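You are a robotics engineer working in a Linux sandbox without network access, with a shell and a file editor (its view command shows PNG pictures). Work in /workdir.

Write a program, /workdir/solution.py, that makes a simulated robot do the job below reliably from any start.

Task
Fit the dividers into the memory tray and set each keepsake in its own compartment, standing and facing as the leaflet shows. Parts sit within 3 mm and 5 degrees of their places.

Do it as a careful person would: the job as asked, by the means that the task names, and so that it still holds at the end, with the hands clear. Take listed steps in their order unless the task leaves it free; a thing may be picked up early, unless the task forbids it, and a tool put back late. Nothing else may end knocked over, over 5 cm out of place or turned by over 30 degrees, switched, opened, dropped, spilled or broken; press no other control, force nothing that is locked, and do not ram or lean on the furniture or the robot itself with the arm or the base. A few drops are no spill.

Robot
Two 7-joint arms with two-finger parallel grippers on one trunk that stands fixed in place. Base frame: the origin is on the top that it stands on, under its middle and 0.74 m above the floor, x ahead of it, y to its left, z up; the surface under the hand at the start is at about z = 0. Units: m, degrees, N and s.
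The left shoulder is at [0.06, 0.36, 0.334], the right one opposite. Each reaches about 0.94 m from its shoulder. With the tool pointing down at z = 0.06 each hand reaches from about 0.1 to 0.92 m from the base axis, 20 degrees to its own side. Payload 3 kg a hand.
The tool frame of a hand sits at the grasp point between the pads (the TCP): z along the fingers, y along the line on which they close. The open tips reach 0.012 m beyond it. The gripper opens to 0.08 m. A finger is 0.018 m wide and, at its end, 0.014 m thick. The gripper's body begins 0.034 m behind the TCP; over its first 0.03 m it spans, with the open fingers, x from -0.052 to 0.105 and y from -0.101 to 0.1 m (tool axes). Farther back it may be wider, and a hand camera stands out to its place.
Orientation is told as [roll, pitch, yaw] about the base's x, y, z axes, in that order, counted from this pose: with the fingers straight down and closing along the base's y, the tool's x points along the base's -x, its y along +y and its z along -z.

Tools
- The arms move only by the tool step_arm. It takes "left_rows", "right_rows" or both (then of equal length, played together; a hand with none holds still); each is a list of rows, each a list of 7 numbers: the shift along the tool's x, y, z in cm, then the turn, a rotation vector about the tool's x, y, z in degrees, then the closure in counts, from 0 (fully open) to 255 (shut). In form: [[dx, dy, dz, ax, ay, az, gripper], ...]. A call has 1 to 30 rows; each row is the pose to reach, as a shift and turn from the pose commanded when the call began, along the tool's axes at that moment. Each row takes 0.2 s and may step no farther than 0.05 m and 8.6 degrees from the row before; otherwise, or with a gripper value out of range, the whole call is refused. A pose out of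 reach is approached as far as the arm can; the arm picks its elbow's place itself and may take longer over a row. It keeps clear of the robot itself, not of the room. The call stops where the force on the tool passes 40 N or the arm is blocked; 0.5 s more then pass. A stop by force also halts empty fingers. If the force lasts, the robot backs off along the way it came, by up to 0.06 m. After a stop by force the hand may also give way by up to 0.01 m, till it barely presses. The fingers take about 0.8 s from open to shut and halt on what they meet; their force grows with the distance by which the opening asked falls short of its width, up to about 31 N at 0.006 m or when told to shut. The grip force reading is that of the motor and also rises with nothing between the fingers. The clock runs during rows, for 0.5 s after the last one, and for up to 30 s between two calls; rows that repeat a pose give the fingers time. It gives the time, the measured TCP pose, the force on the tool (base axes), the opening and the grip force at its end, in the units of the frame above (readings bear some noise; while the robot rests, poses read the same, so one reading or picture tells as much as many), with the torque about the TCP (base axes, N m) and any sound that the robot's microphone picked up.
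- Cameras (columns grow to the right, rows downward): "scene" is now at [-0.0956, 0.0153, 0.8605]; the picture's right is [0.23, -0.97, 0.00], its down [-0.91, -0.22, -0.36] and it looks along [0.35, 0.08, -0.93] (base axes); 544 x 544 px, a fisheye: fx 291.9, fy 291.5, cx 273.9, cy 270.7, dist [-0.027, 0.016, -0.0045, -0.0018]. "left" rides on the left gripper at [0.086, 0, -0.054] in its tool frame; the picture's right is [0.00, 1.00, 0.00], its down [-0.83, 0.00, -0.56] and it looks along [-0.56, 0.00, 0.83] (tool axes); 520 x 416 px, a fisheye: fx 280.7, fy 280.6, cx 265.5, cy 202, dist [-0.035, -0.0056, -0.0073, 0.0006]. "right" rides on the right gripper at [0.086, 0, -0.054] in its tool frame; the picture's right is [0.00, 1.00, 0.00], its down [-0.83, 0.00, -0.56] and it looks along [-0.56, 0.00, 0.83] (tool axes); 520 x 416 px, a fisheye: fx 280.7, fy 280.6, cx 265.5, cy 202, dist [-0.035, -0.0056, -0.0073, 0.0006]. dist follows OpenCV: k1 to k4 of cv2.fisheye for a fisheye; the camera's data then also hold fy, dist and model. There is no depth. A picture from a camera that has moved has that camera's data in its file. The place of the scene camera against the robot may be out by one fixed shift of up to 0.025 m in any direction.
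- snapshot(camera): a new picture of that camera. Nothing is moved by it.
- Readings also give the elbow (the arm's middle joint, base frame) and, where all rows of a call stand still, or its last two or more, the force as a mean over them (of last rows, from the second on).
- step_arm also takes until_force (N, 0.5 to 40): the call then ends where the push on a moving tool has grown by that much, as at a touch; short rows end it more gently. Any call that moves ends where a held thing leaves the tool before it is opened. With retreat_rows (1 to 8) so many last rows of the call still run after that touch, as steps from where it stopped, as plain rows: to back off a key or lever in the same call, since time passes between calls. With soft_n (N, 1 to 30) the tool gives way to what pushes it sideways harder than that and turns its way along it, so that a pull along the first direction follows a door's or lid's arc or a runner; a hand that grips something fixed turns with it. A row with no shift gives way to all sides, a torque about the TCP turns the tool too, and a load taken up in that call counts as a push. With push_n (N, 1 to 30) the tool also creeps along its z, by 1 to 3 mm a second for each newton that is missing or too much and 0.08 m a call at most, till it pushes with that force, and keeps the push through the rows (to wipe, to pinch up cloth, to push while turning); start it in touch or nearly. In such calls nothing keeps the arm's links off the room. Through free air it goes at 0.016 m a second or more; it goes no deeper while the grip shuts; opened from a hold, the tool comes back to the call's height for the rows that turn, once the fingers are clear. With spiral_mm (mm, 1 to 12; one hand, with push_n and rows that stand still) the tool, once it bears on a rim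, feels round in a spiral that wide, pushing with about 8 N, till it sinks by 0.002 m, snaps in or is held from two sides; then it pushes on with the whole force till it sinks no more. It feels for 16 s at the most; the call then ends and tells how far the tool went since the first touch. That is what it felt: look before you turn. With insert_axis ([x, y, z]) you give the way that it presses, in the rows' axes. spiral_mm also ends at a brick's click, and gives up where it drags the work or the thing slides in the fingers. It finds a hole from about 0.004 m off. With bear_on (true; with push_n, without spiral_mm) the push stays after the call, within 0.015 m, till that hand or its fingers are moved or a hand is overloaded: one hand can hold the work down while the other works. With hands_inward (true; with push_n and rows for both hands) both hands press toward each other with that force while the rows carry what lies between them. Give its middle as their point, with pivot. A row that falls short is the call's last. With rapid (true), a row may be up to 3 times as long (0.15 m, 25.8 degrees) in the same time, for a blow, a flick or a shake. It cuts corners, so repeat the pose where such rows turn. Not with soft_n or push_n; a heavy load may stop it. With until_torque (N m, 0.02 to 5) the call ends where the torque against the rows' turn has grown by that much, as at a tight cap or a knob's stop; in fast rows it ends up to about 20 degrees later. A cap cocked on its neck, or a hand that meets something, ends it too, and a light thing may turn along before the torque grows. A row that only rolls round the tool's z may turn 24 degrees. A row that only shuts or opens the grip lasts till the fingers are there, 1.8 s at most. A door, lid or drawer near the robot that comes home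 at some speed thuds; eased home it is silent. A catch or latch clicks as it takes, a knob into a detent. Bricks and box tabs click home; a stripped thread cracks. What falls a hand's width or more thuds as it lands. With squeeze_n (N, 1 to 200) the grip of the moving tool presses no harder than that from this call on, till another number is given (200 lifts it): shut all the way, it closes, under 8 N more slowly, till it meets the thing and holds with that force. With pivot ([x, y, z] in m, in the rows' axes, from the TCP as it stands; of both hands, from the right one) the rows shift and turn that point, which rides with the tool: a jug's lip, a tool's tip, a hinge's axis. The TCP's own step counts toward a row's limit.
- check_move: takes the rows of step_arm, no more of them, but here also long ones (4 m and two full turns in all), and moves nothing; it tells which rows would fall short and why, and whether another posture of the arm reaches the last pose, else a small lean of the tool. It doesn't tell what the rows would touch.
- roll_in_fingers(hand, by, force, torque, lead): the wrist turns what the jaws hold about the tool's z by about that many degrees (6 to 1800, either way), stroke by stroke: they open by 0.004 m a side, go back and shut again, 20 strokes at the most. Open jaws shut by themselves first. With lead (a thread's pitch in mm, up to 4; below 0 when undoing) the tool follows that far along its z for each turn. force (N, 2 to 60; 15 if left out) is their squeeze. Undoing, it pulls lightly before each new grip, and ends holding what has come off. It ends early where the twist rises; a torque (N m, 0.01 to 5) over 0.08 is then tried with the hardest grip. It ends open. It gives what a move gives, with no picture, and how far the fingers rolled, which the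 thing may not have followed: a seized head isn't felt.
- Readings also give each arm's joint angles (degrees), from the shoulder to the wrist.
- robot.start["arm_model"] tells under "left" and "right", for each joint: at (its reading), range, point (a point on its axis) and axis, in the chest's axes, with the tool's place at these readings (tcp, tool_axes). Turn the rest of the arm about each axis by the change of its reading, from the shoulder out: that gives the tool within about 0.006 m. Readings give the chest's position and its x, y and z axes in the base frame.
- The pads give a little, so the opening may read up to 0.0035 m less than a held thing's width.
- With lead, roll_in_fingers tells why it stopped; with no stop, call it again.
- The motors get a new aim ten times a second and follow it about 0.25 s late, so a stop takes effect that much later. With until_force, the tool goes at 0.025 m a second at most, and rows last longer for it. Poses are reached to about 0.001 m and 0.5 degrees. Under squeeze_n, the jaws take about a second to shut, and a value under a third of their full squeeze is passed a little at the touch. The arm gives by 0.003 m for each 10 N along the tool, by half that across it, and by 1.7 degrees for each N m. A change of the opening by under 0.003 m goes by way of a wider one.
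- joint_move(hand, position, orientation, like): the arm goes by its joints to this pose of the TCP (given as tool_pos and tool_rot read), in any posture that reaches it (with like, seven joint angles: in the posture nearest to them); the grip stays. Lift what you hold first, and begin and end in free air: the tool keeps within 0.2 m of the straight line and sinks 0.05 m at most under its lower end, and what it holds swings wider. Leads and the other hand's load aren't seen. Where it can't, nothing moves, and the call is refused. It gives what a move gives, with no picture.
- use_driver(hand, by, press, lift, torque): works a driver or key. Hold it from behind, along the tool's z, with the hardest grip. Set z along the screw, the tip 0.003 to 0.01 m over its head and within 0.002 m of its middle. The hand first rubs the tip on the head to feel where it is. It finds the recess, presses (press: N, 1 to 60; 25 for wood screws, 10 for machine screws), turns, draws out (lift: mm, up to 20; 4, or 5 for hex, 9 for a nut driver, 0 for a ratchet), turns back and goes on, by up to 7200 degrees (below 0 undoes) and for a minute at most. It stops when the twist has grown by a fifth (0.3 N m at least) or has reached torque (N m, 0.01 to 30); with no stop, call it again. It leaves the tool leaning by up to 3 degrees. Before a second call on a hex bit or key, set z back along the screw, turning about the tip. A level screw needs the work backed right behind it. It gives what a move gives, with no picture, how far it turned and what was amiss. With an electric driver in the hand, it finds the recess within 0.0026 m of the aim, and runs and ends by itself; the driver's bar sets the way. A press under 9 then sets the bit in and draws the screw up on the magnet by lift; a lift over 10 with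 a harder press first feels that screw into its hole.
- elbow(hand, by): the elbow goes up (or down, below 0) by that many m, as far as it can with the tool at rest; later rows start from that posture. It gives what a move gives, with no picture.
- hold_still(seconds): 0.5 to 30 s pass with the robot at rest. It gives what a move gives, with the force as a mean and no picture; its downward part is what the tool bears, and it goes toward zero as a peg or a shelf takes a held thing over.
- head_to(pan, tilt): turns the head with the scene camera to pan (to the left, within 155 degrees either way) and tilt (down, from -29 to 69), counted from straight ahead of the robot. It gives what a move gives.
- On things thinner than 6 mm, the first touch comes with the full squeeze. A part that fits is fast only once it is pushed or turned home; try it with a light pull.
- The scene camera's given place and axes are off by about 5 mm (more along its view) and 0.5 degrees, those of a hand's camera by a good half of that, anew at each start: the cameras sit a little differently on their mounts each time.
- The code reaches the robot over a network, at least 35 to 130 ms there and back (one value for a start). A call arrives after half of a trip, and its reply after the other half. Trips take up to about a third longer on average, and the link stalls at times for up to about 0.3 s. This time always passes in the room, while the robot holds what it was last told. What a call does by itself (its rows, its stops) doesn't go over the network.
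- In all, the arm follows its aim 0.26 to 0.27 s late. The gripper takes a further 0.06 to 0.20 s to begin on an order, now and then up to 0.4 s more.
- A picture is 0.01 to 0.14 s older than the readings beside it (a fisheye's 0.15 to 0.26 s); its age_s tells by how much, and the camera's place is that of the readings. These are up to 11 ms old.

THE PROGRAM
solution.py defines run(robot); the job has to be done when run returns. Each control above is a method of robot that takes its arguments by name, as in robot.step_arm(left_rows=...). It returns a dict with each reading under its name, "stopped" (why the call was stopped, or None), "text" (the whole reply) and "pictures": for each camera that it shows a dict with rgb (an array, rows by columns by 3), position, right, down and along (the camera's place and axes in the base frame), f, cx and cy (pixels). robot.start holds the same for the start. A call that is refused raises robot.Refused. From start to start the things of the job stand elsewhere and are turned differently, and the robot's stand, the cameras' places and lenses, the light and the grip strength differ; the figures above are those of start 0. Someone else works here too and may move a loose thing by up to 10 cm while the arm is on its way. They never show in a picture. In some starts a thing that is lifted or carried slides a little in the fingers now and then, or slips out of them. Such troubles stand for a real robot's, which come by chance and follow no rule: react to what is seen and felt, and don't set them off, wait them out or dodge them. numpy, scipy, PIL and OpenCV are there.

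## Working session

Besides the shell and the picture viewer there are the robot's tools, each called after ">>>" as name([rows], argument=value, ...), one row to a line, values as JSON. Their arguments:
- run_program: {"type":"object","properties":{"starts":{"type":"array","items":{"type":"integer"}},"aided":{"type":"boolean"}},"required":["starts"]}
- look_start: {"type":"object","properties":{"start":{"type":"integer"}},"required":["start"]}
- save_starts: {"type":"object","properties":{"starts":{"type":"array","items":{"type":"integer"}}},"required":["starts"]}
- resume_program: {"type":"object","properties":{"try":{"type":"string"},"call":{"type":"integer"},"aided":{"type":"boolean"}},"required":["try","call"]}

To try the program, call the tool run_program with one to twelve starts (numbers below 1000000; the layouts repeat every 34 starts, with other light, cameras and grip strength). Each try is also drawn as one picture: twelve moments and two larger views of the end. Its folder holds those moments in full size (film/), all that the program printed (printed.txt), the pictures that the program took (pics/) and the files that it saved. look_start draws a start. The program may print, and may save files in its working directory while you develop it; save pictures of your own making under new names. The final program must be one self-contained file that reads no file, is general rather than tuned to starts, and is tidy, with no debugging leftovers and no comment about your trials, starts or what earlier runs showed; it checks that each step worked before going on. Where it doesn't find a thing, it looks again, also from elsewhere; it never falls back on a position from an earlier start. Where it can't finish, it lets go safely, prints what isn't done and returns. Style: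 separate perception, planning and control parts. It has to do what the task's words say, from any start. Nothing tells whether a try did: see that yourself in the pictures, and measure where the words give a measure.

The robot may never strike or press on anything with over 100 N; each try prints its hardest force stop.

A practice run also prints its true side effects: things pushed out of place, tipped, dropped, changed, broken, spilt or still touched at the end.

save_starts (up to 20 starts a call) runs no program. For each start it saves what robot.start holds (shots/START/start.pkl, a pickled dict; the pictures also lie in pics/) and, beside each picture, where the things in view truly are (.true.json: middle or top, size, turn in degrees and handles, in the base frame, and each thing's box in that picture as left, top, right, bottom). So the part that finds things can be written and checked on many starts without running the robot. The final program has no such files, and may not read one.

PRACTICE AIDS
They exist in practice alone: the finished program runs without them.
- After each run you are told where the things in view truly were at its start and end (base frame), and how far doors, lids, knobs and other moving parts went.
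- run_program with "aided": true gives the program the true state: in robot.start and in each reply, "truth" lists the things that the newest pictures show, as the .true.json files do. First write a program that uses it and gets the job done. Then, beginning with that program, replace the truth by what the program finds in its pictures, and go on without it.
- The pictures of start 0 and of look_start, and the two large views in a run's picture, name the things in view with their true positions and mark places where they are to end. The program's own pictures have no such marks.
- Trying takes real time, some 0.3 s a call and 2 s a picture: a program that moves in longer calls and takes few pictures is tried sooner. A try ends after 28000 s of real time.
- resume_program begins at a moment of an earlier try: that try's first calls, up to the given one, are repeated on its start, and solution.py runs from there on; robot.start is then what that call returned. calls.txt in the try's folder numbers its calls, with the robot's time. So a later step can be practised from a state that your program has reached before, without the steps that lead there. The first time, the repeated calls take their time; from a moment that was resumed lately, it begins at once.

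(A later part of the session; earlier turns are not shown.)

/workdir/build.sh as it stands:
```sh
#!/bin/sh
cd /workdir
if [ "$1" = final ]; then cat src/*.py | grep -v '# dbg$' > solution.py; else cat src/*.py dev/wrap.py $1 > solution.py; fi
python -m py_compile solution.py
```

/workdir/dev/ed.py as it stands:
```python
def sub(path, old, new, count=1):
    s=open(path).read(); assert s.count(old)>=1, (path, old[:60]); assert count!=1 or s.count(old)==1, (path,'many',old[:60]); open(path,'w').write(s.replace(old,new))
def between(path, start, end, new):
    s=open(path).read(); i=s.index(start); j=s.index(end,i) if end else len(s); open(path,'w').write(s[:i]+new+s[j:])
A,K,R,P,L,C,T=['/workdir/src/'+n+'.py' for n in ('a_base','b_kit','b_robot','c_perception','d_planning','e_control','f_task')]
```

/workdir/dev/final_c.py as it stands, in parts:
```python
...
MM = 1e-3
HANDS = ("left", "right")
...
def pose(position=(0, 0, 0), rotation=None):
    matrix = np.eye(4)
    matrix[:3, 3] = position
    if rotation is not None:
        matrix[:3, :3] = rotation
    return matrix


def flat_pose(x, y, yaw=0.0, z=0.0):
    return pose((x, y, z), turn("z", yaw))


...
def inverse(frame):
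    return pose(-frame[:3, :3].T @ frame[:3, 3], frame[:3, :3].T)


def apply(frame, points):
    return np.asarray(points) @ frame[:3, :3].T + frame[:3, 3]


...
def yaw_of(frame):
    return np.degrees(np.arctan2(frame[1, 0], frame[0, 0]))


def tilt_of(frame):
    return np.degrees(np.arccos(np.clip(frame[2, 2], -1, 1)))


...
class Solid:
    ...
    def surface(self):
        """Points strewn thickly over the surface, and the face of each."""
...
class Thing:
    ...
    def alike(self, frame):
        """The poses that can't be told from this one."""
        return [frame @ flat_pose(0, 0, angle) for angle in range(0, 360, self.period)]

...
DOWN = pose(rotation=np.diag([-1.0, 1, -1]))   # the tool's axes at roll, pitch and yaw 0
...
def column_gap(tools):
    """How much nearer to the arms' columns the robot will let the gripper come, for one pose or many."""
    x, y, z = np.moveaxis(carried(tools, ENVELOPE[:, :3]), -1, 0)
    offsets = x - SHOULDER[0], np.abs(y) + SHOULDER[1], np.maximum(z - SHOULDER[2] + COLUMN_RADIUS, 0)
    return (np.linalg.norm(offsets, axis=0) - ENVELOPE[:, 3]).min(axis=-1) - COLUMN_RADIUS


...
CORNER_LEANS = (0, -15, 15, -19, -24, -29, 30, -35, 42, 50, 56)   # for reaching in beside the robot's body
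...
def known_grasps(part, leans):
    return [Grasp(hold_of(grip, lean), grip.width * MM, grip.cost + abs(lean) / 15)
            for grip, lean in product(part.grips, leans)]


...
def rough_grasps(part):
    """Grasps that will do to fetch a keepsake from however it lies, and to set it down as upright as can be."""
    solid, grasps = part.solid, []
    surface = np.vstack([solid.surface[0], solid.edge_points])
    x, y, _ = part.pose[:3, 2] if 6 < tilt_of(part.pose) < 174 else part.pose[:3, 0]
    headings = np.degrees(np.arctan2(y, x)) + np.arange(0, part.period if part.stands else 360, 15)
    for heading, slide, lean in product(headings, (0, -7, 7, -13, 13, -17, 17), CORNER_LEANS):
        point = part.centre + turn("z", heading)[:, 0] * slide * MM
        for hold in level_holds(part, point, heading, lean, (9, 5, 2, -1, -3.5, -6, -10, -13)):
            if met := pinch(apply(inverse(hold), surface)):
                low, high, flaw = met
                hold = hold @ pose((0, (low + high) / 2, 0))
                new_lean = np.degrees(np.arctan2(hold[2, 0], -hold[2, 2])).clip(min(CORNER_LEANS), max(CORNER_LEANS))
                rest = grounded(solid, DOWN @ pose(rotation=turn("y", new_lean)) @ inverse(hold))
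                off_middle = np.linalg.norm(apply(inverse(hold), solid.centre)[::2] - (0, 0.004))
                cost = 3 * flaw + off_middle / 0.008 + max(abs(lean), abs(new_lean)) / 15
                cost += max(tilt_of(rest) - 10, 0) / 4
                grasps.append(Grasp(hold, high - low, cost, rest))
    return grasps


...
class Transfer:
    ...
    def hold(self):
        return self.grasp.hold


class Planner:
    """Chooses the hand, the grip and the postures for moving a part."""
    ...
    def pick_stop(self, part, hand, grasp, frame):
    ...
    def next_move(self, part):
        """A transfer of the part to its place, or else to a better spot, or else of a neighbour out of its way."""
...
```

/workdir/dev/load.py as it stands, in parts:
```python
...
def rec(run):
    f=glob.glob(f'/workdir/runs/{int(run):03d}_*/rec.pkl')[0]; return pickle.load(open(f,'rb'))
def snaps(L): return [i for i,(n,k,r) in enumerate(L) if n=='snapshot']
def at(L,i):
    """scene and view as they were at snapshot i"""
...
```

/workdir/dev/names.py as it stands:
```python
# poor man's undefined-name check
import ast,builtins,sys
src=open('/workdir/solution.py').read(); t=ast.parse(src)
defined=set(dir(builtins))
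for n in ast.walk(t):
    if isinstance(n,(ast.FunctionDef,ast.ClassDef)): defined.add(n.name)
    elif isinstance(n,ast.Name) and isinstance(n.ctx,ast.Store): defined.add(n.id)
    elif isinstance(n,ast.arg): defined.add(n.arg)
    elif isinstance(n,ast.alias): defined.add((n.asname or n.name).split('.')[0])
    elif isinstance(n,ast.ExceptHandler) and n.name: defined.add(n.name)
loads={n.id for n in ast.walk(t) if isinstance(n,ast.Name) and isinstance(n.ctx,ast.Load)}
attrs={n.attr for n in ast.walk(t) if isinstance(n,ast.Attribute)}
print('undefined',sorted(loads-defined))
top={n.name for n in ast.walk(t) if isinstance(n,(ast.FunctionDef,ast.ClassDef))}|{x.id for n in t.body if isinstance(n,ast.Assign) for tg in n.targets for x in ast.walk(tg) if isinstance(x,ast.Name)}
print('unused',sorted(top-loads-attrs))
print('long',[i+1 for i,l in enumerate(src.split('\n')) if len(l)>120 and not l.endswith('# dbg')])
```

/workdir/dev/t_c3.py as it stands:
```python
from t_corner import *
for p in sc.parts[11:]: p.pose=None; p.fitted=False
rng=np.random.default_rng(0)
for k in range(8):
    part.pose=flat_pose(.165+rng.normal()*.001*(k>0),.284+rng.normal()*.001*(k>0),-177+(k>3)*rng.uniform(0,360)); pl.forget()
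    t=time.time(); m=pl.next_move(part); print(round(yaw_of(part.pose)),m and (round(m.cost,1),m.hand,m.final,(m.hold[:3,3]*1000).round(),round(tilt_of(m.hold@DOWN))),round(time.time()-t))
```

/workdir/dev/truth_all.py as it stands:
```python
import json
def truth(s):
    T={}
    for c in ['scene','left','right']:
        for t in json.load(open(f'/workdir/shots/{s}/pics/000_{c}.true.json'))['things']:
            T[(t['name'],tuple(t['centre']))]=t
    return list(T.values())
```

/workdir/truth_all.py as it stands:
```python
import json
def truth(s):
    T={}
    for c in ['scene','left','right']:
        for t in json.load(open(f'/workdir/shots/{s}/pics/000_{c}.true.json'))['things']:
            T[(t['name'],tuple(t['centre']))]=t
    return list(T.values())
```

View /workdir/pics/m.png

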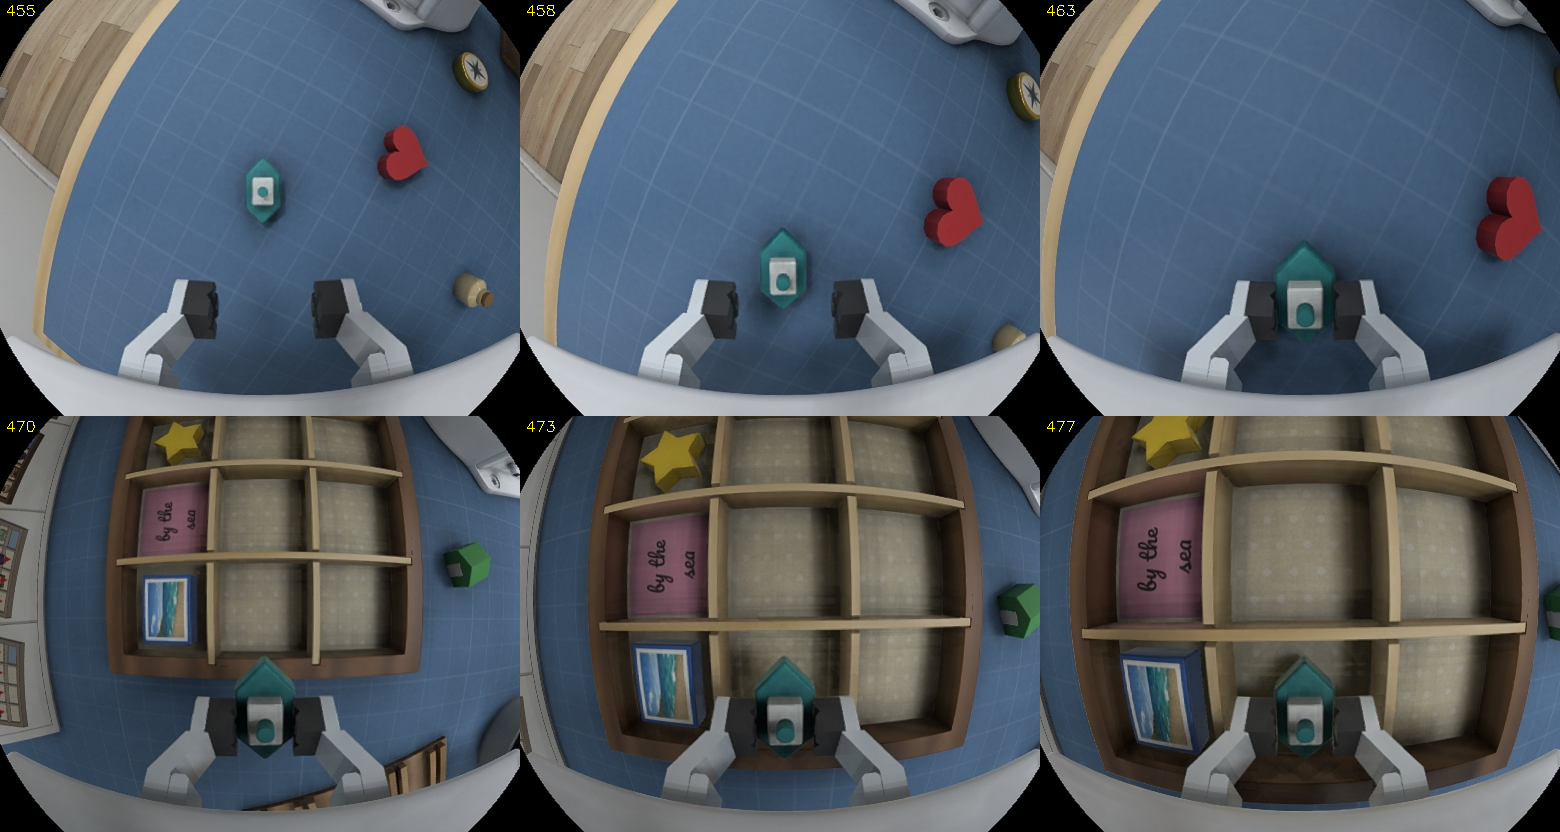

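View /workdir/pics/m2.png

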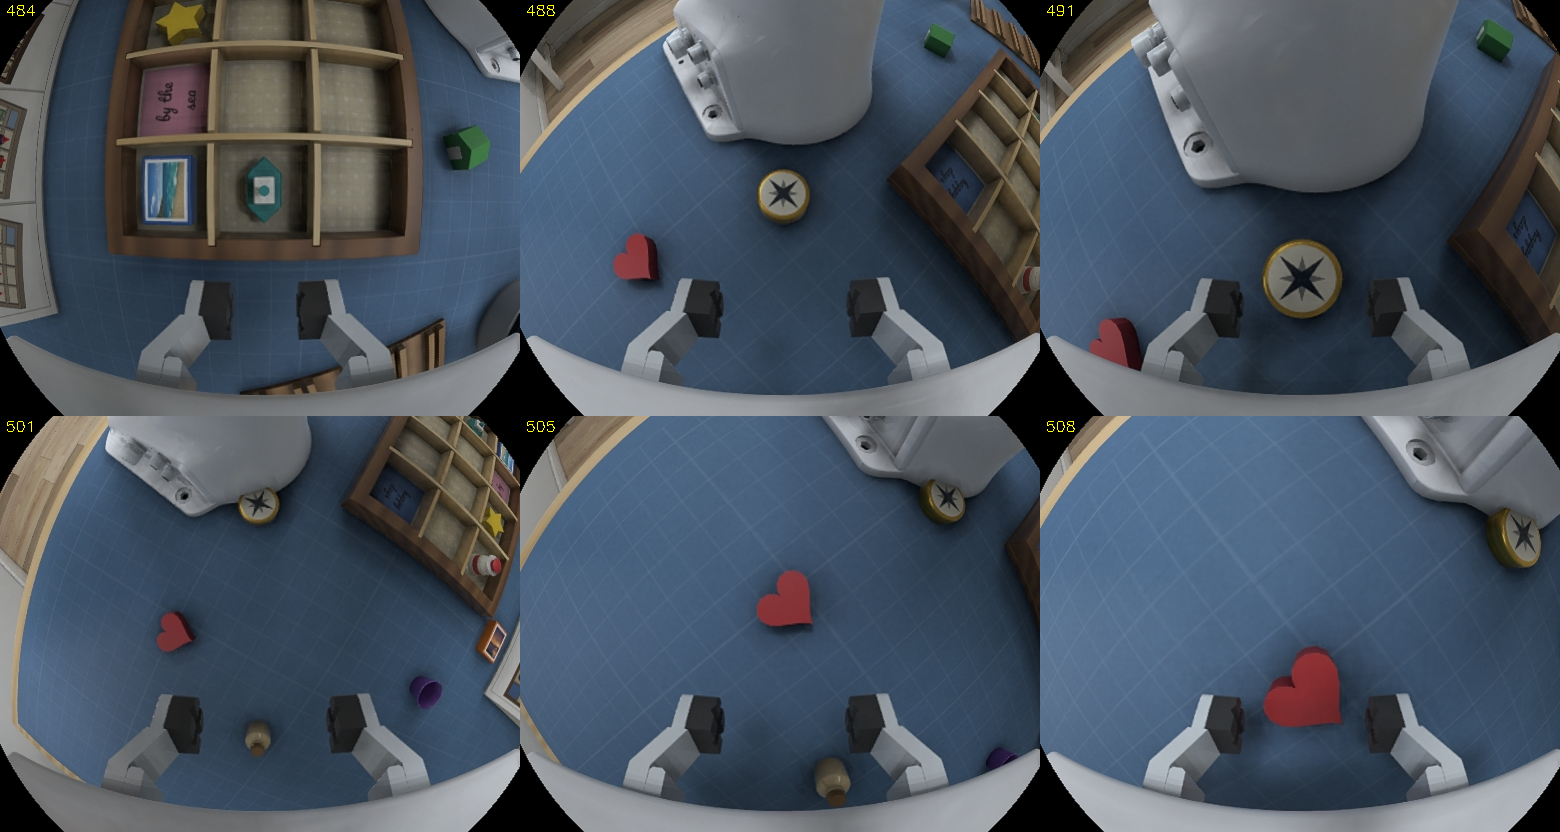

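```bash
cd /workdir/dev; export OMP_NUM_THREADS=1 OPENBLAS_NUM_THREADS=1; grep -nE "^\[(43[3-9]|44[0-9]|45[0-9])\]" ../runs/028_start152/notes.txt | cut -c1-130; cat > t_c5.py <<'E'
from load import *
L=pickle.load(open('/workdir/runs/033_start220/rec.pkl','rb')); i=[s for s in snaps(L) if s<=456][-1]; sc,v=at(L,i); pl=Planner(sc)
part=sc.parts[9]; print(part.pose[:3,3],yaw_of(part.pose))
if __name__=='__main__':
  for k,(dx,dy,yaw) in enumerate([(0,0,92),(1,-1,92),(-1,1,92),(2,-2,98),(-2,2,86),(3,0,100)]):
    part.pose=flat_pose(.14+dx*MM,-.444+dy*MM,yaw)
    m=pl.next_move(part); print(dx,dy,yaw,m and (round(m.cost,1),m.hand,m.final,(m.hold[:3,3]*1000).round(),round(tilt_of(m.hold@DOWN))))
    if k<1:
      for g in rough_grasps(part)+known_grasps(part,CORNER_LEANS):
        s=pl.pick_stop(part,'right',g,part.pose)
        if s: print('   ',(g.hold[:3,3]*1000).round(),round(tilt_of(g.hold@DOWN)),'w',round(g.width*1000,1),'c',round(g.cost,1),round(s.cost,1),'centre in tool',(apply(inverse(g.hold),part.solid.centre)*1000).round(1),'col',round(column_gap(part.pose@g.hold)*1000,1))
E
python t_c5.py
```

```text
179:[433]   tray [ 281.8 -241.1] -90.78 0.85
180:[433]   error boat [-1.3  0.   0. ] [0.  0.  0.7] 0.93 0.93
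181:[433] compass right 12.4 False 35 [10. 10. 19.] 50 50 0
182:[437]   see compass [ 140.3 -444.8    0. ] 1.94 c4.5 v1.00 e0.72
183:[440]   see compass [ 140.4 -444.6    0. ] 1.44 c4.5 v1.00 e0.94
184:[444]   width 0.0002 0.03458913284657569
185:[445] compass: the fingers didn't get round it
186:[446] compass right 12.3 False 36 [ 5.  5. 22.] 56 56 0
187:[449]   see compass [ 131.6 -434.7   -0. ] -0.49 c4.5 v0.90 e0.75
188:[452]   see compass [ 131.6 -434.4    0. ] -0.43 c4.5 v0.99 e0.95
189:[456]   gripped 0.033 0.0355 [-0.8 -2.1 -0.8]
[ 0.1402 -0.4439  0.    ] 1.603295274363307
0 0 92 (np.float64(12.3), 'right', False, array([10., 10., 19.]), 50)
1 -1 92 (np.float64(12.1), 'right', False, array([10., 10., 19.]), 50)
-1 1 92 (np.float64(12.6), 'right', False, array([ 5.,  5., 22.]), 56)
2 -2 98 (np.float64(10.7), 'right', False, array([ 6.,  3., 19.]), 50)
-2 2 86 (np.float64(12.9), 'right', False, array([ 5.,  5., 22.]), 56)
3 0 100 (np.float64(11.1), 'right', False, array([ 6.,  3., 19.]), 50)
```

```bash
cd /workdir/dev; export OMP_NUM_THREADS=1 OPENBLAS_NUM_THREADS=1; cat > t_c6.py <<'E'
from t_c5 import *
part.pose=flat_pose(.14,-.444,92); surface=np.vstack([part.solid.surface[0], part.solid.edge_points])
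def slope(h):
    x,y,z=apply(inverse(h),surface).T/MM
    u=(abs(x)<7.5)&(abs(z)<10); b=(abs(x)<11)&(z<13.5)
    return max(y[u].min()-y[b].min(),y[b].max()-y[u].max())/3.5, np.ptp(y[u])
for kind,G in (('rough',rough_grasps(part)),('known',known_grasps(part,CORNER_LEANS))):
  for g in G:
    for f in part.alike(part.pose):
      for h in HANDS:
        s=pl.pick_stop(part,h,g,f)
        if s: print(kind,h,(g.hold[:3,3]*1000).round(),round(tilt_of(g.hold@DOWN)),'w',round(g.width*1000,1),'c',round(g.cost,2),round(s.cost,2),'centre',(apply(inverse(g.hold),part.solid.centre)*1000).round(1),'col',round(column_gap(f@g.hold)*1000,1),np.round(slope(g.hold),2))
E
python t_c6.py; cd ..; for r in runs/02[4-9]* runs/03[0-7]*; do [ -f $r/notes.txt ] && grep -E "^\[[0-9]+\] [a-z ]+ (left|right) [0-9.]+ (False|True)|didn't get round|slipped out" $r/notes.txt | grep -A1 -E "^\[[0-9]+\] (compass|heart|star|pail|lighthouse|sand bottle|boat|beach hut|sunset photo|beach photo) (left|right) [0-9.]+ False" | grep -B1 -E "round|slipped" | sed "s#^#$(basename $r) #" | grep -v -- '--$'; done | cut -c1-120
```

```text
[ 0.1402 -0.4439  0.    ] 1.603295274363307
rough right [19.  5. 17.] 50 w 31.4 c 8.31 5.12 centre [ 6.9  0.  20.2] col 1.7 [ 0.45 31.42]
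rough right [ 6.  4. 27.] 56 w 34.1 c 8.21 5.16 centre [-10.8   0.   16.3] col 0.2 [ 0.22 34.09]
rough right [ 6.  4. 24.] 56 w 35.1 c 7.49 5.32 centre [-8.7  0.  14.9] col 0.2 [ 0.09 35.08]
rough right [ 6.  4. 22.] 56 w 35.4 c 6.72 5.71 centre [-6.6  0.  13.5] col 0.1 [ 0.03 35.4 ]
rough right [12.  7. 24.] 50 w 31.0 c 8.53 3.11 centre [-2.9  0.  20.6] col 4.4 [ 0.49 30.97]
rough right [12.  7. 22.] 50 w 32.7 c 7.73 3.19 centre [-1.  0. 19.] col 4.4 [ 0.34 32.68]
rough right [12.  7. 19.] 50 w 34.6 c 6.96 3.47 centre [ 1.3 -0.  17.1] col 4.4 [ 0.14 34.59]
rough right [12.  7. 17.] 50 w 35.0 c 6.65 4.01 centre [ 3.  -0.  15.6] col 4.4 [ 0.09 34.99]
rough right [13.  7. 24.] 56 w 31.0 c 8.88 2.48 centre [-4.8  0.  20.7] col 7.1 [ 0.46 30.97]
rough right [13.  7. 22.] 56 w 31.7 c 8.74 2.89 centre [-2.7  0.1 19.3] col 7.1 [ 0.47 31.73]
rough right [17. 10. 17.] 50 w 31.4 c 8.3 3.21 centre [ 6.9  0.  20.2] col 10.4 [ 0.45 31.42]
rough right [ 5.  5. 27.] 56 w 34.4 c 8.0 2.6 centre [-10.8   0.   16.3] col 5.8 [ 0.18 34.43]
rough right [ 5.  5. 24.] 56 w 35.0 c 7.24 2.77 centre [-8.7  0.  14.9] col 5.8 [ 0.09 34.99]
rough right [ 5.  5. 22.] 56 w 35.5 c 6.54 3.12 centre [-6.6 -0.  13.5] col 5.8 [ 0.01 35.54]
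rough right [10. 10. 22.] 50 w 32.6 c 7.82 2.9 centre [-1.  0. 19.] col 6.0 [ 0.34 32.65]
rough right [10. 10. 19.] 50 w 34.6 c 6.96 3.14 centre [ 1.3  0.  17.1] col 6.0 [ 0.14 34.59]
rough right [10. 10. 17.] 50 w 35.0 c 6.65 3.67 centre [ 3.   0.  15.6] col 6.0 [ 0.09 34.99]
rough right [10. 10. 22.] 56 w 32.0 c 8.5 2.64 centre [-2.7  0.1 19.3] col 12.5 [ 0.4  31.98]
rough right [14. 14. 17.] 50 w 31.4 c 8.3 3.11 centre [ 6.9  0.  20.2] col 12.0 [ 0.45 31.42]
rough right [ 7. 12. 22.] 50 w 32.6 c 7.79 5.54 centre [-1.  0. 19.] col 1.3 [ 0.34 32.64]
rough right [ 7. 12. 19.] 50 w 34.6 c 6.96 5.5 centre [ 1.3  0.  17.1] col 1.3 [ 0.14 34.59]
rough right [ 7. 12. 22.] 56 w 31.8 c 8.93 4.35 centre [-2.7  0.2 19.3] col 2.5 [ 0.46 31.82]
rough right [10. 17. 17.] 50 w 31.4 c 8.31 3.44 centre [ 6.9  0.  20.2] col 7.3 [ 0.46 31.42]
027_start103 [346] pail left 29.3 False 29 [-7.  2.  7.] 56 35 89
027_start103 [361] pail: the fingers didn't get round it
027_start105 [598] lighthouse left 14.5 False 22 [ -1. -13.  19.] 19 56 20
027_start105 [610] lighthouse: it slipped out of the fingers
028_start152 [433] compass right 12.4 False 35 [10. 10. 19.] 50 50 0
028_start152 [445] compass: the fingers didn't get round it
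029_start139 [785] pail right 8.3 False 33 [-1. -7. 32.] 0 44 0
029_start139 [796] pail: the fingers didn't get round it
030_start175 [507] heart right 10.8 False 36 [ 0. 21. 21.] 19 19 0
030_start175 [518] heart: the fingers didn't get round it
030_start183 [353] lighthouse left 2.8 False 22 [ 2.  0. 28.] 15 15 0
030_start183 [367] short divider: it slipped out of the fingers
034_start311 [526] boat right 9.9 False 16 [ 0. -7. 32.] 24 56 11
034_start311 [541]    travel: it slipped out of the fingers
036_start325 [525] boat left 24.1 False 41 [ 0. -7. 11.] 30 56 66
036_start325 [540] boat: the fingers didn't get round it
036_start325 [561] boat left 24.7 False 16 [  0. -10.  28.] 30 56 66
036_start325 [572] boat: the fingers didn't get round it
037_start319 [492] star right 6.6 False 34 [-0.  3. 16.] 0 0 0
037_start319 [503] star: the fingers didn't get round it
037_start319 [517] star right 7.1 False 34 [ 0.  3. 22.] 0 0 0
037_start319 [527] star: the fingers didn't get round it
037_start319 [542] star left 7.1 False 34 [-0.  3. 16.] 0 0 0
037_start319 [555] star: the fingers didn't get round it
037_start319 [571] star left 7.6 False 34 [-0.  3. 22.] 0 0 0
037_start319 [584] star: the fingers didn't get round it
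037_start319 [600] star right 11.3 False 35 [-2.  3. 22.] 15 15 0
037_start319 [611] star: the fingers didn't get round it
037_start319 [625] star right 8.0 False 35 [-4.  2. 19.] 24 24 0
037_start319 [636] star: the fingers didn't get round it
037_start319 [650] star right 10.1 False 23 [ 7. 11. 27.] 30 30 0
037_start319 [662] star: the fingers didn't get round it
037_start319 [676] star left 11.9 False 35 [-2.  3. 19.] 15 15 0
037_start319 [693] star: the fingers didn't get round it
```

```bash
cd /workdir/dev; export OMP_NUM_THREADS=1 OPENBLAS_NUM_THREADS=1; python - <<'E'
from ed import *
sub(L,'''    for heading, slide, lean in product(headings,''','''    caution = 15 if part.stands else 3   # a standing one needs these only in a corner, where it must not squeeze out
    for heading, slide, lean in product(headings,''')
sub(L,'cost = 3 * flaw + off_middle','cost = caution * flaw + off_middle')
E
(python t_c3.py > /tmp/c3.txt &) ; python t_c5.py; sleep 3; cat /tmp/c3.txt; cd ..; ./build.sh final; python dev/names.py; diff solution.py dev/final_c.py
```

```text
[ 0.1402 -0.4439  0.    ] 1.603295274363307
0 0 92 (np.float64(17.8), 'right', False, array([ 5.,  5., 22.]), 56)
1 -1 92 (np.float64(12.9), 'right', False, array([ 5.,  5., 17.]), 50)
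-1 1 92 (np.float64(18.1), 'right', False, array([ 5.,  5., 22.]), 56)
2 -2 98 (np.float64(10.7), 'right', False, array([ 6.,  3., 19.]), 50)
-2 2 86 (np.float64(18.4), 'right', False, array([ 5.,  5., 22.]), 56)
3 0 100 (np.float64(11.1), 'right', False, array([ 6.,  3., 19.]), 50)
undefined []
unused ['__gt__', '__init__', 'run']
long []
1526d1525
<     caution = 15 if part.stands else 3   # a standing one needs these only in a corner, where it must not squeeze out
1536c1535
<                 cost = caution * flaw + off_middle / 0.008 + max(abs(lean), abs(new_lean)) / 15
---
>                 cost = 3 * flaw + off_middle / 0.008 + max(abs(lean), abs(new_lean)) / 15
```

```bash
cd /workdir; sleep 8; cat /tmp/c3.txt; cp solution.py dev/final_d.py
```

```text
-177 (np.float64(21.8), 'right', False, array([-4., 11., 24.]), 19) 4
-177 (np.float64(21.4), 'right', False, array([-4., 11., 24.]), 19) 4
-177 None 3
-177 None 3
86 (np.float64(22.8), 'right', False, array([-6., -1., 24.]), 29) 3
18 (np.float64(22.6), 'right', False, array([15., -5., 24.]), 19) 3
-167 (np.float64(13.5), 'right', False, array([ 0.,  7., 24.]), 29) 3
56 None 3
```

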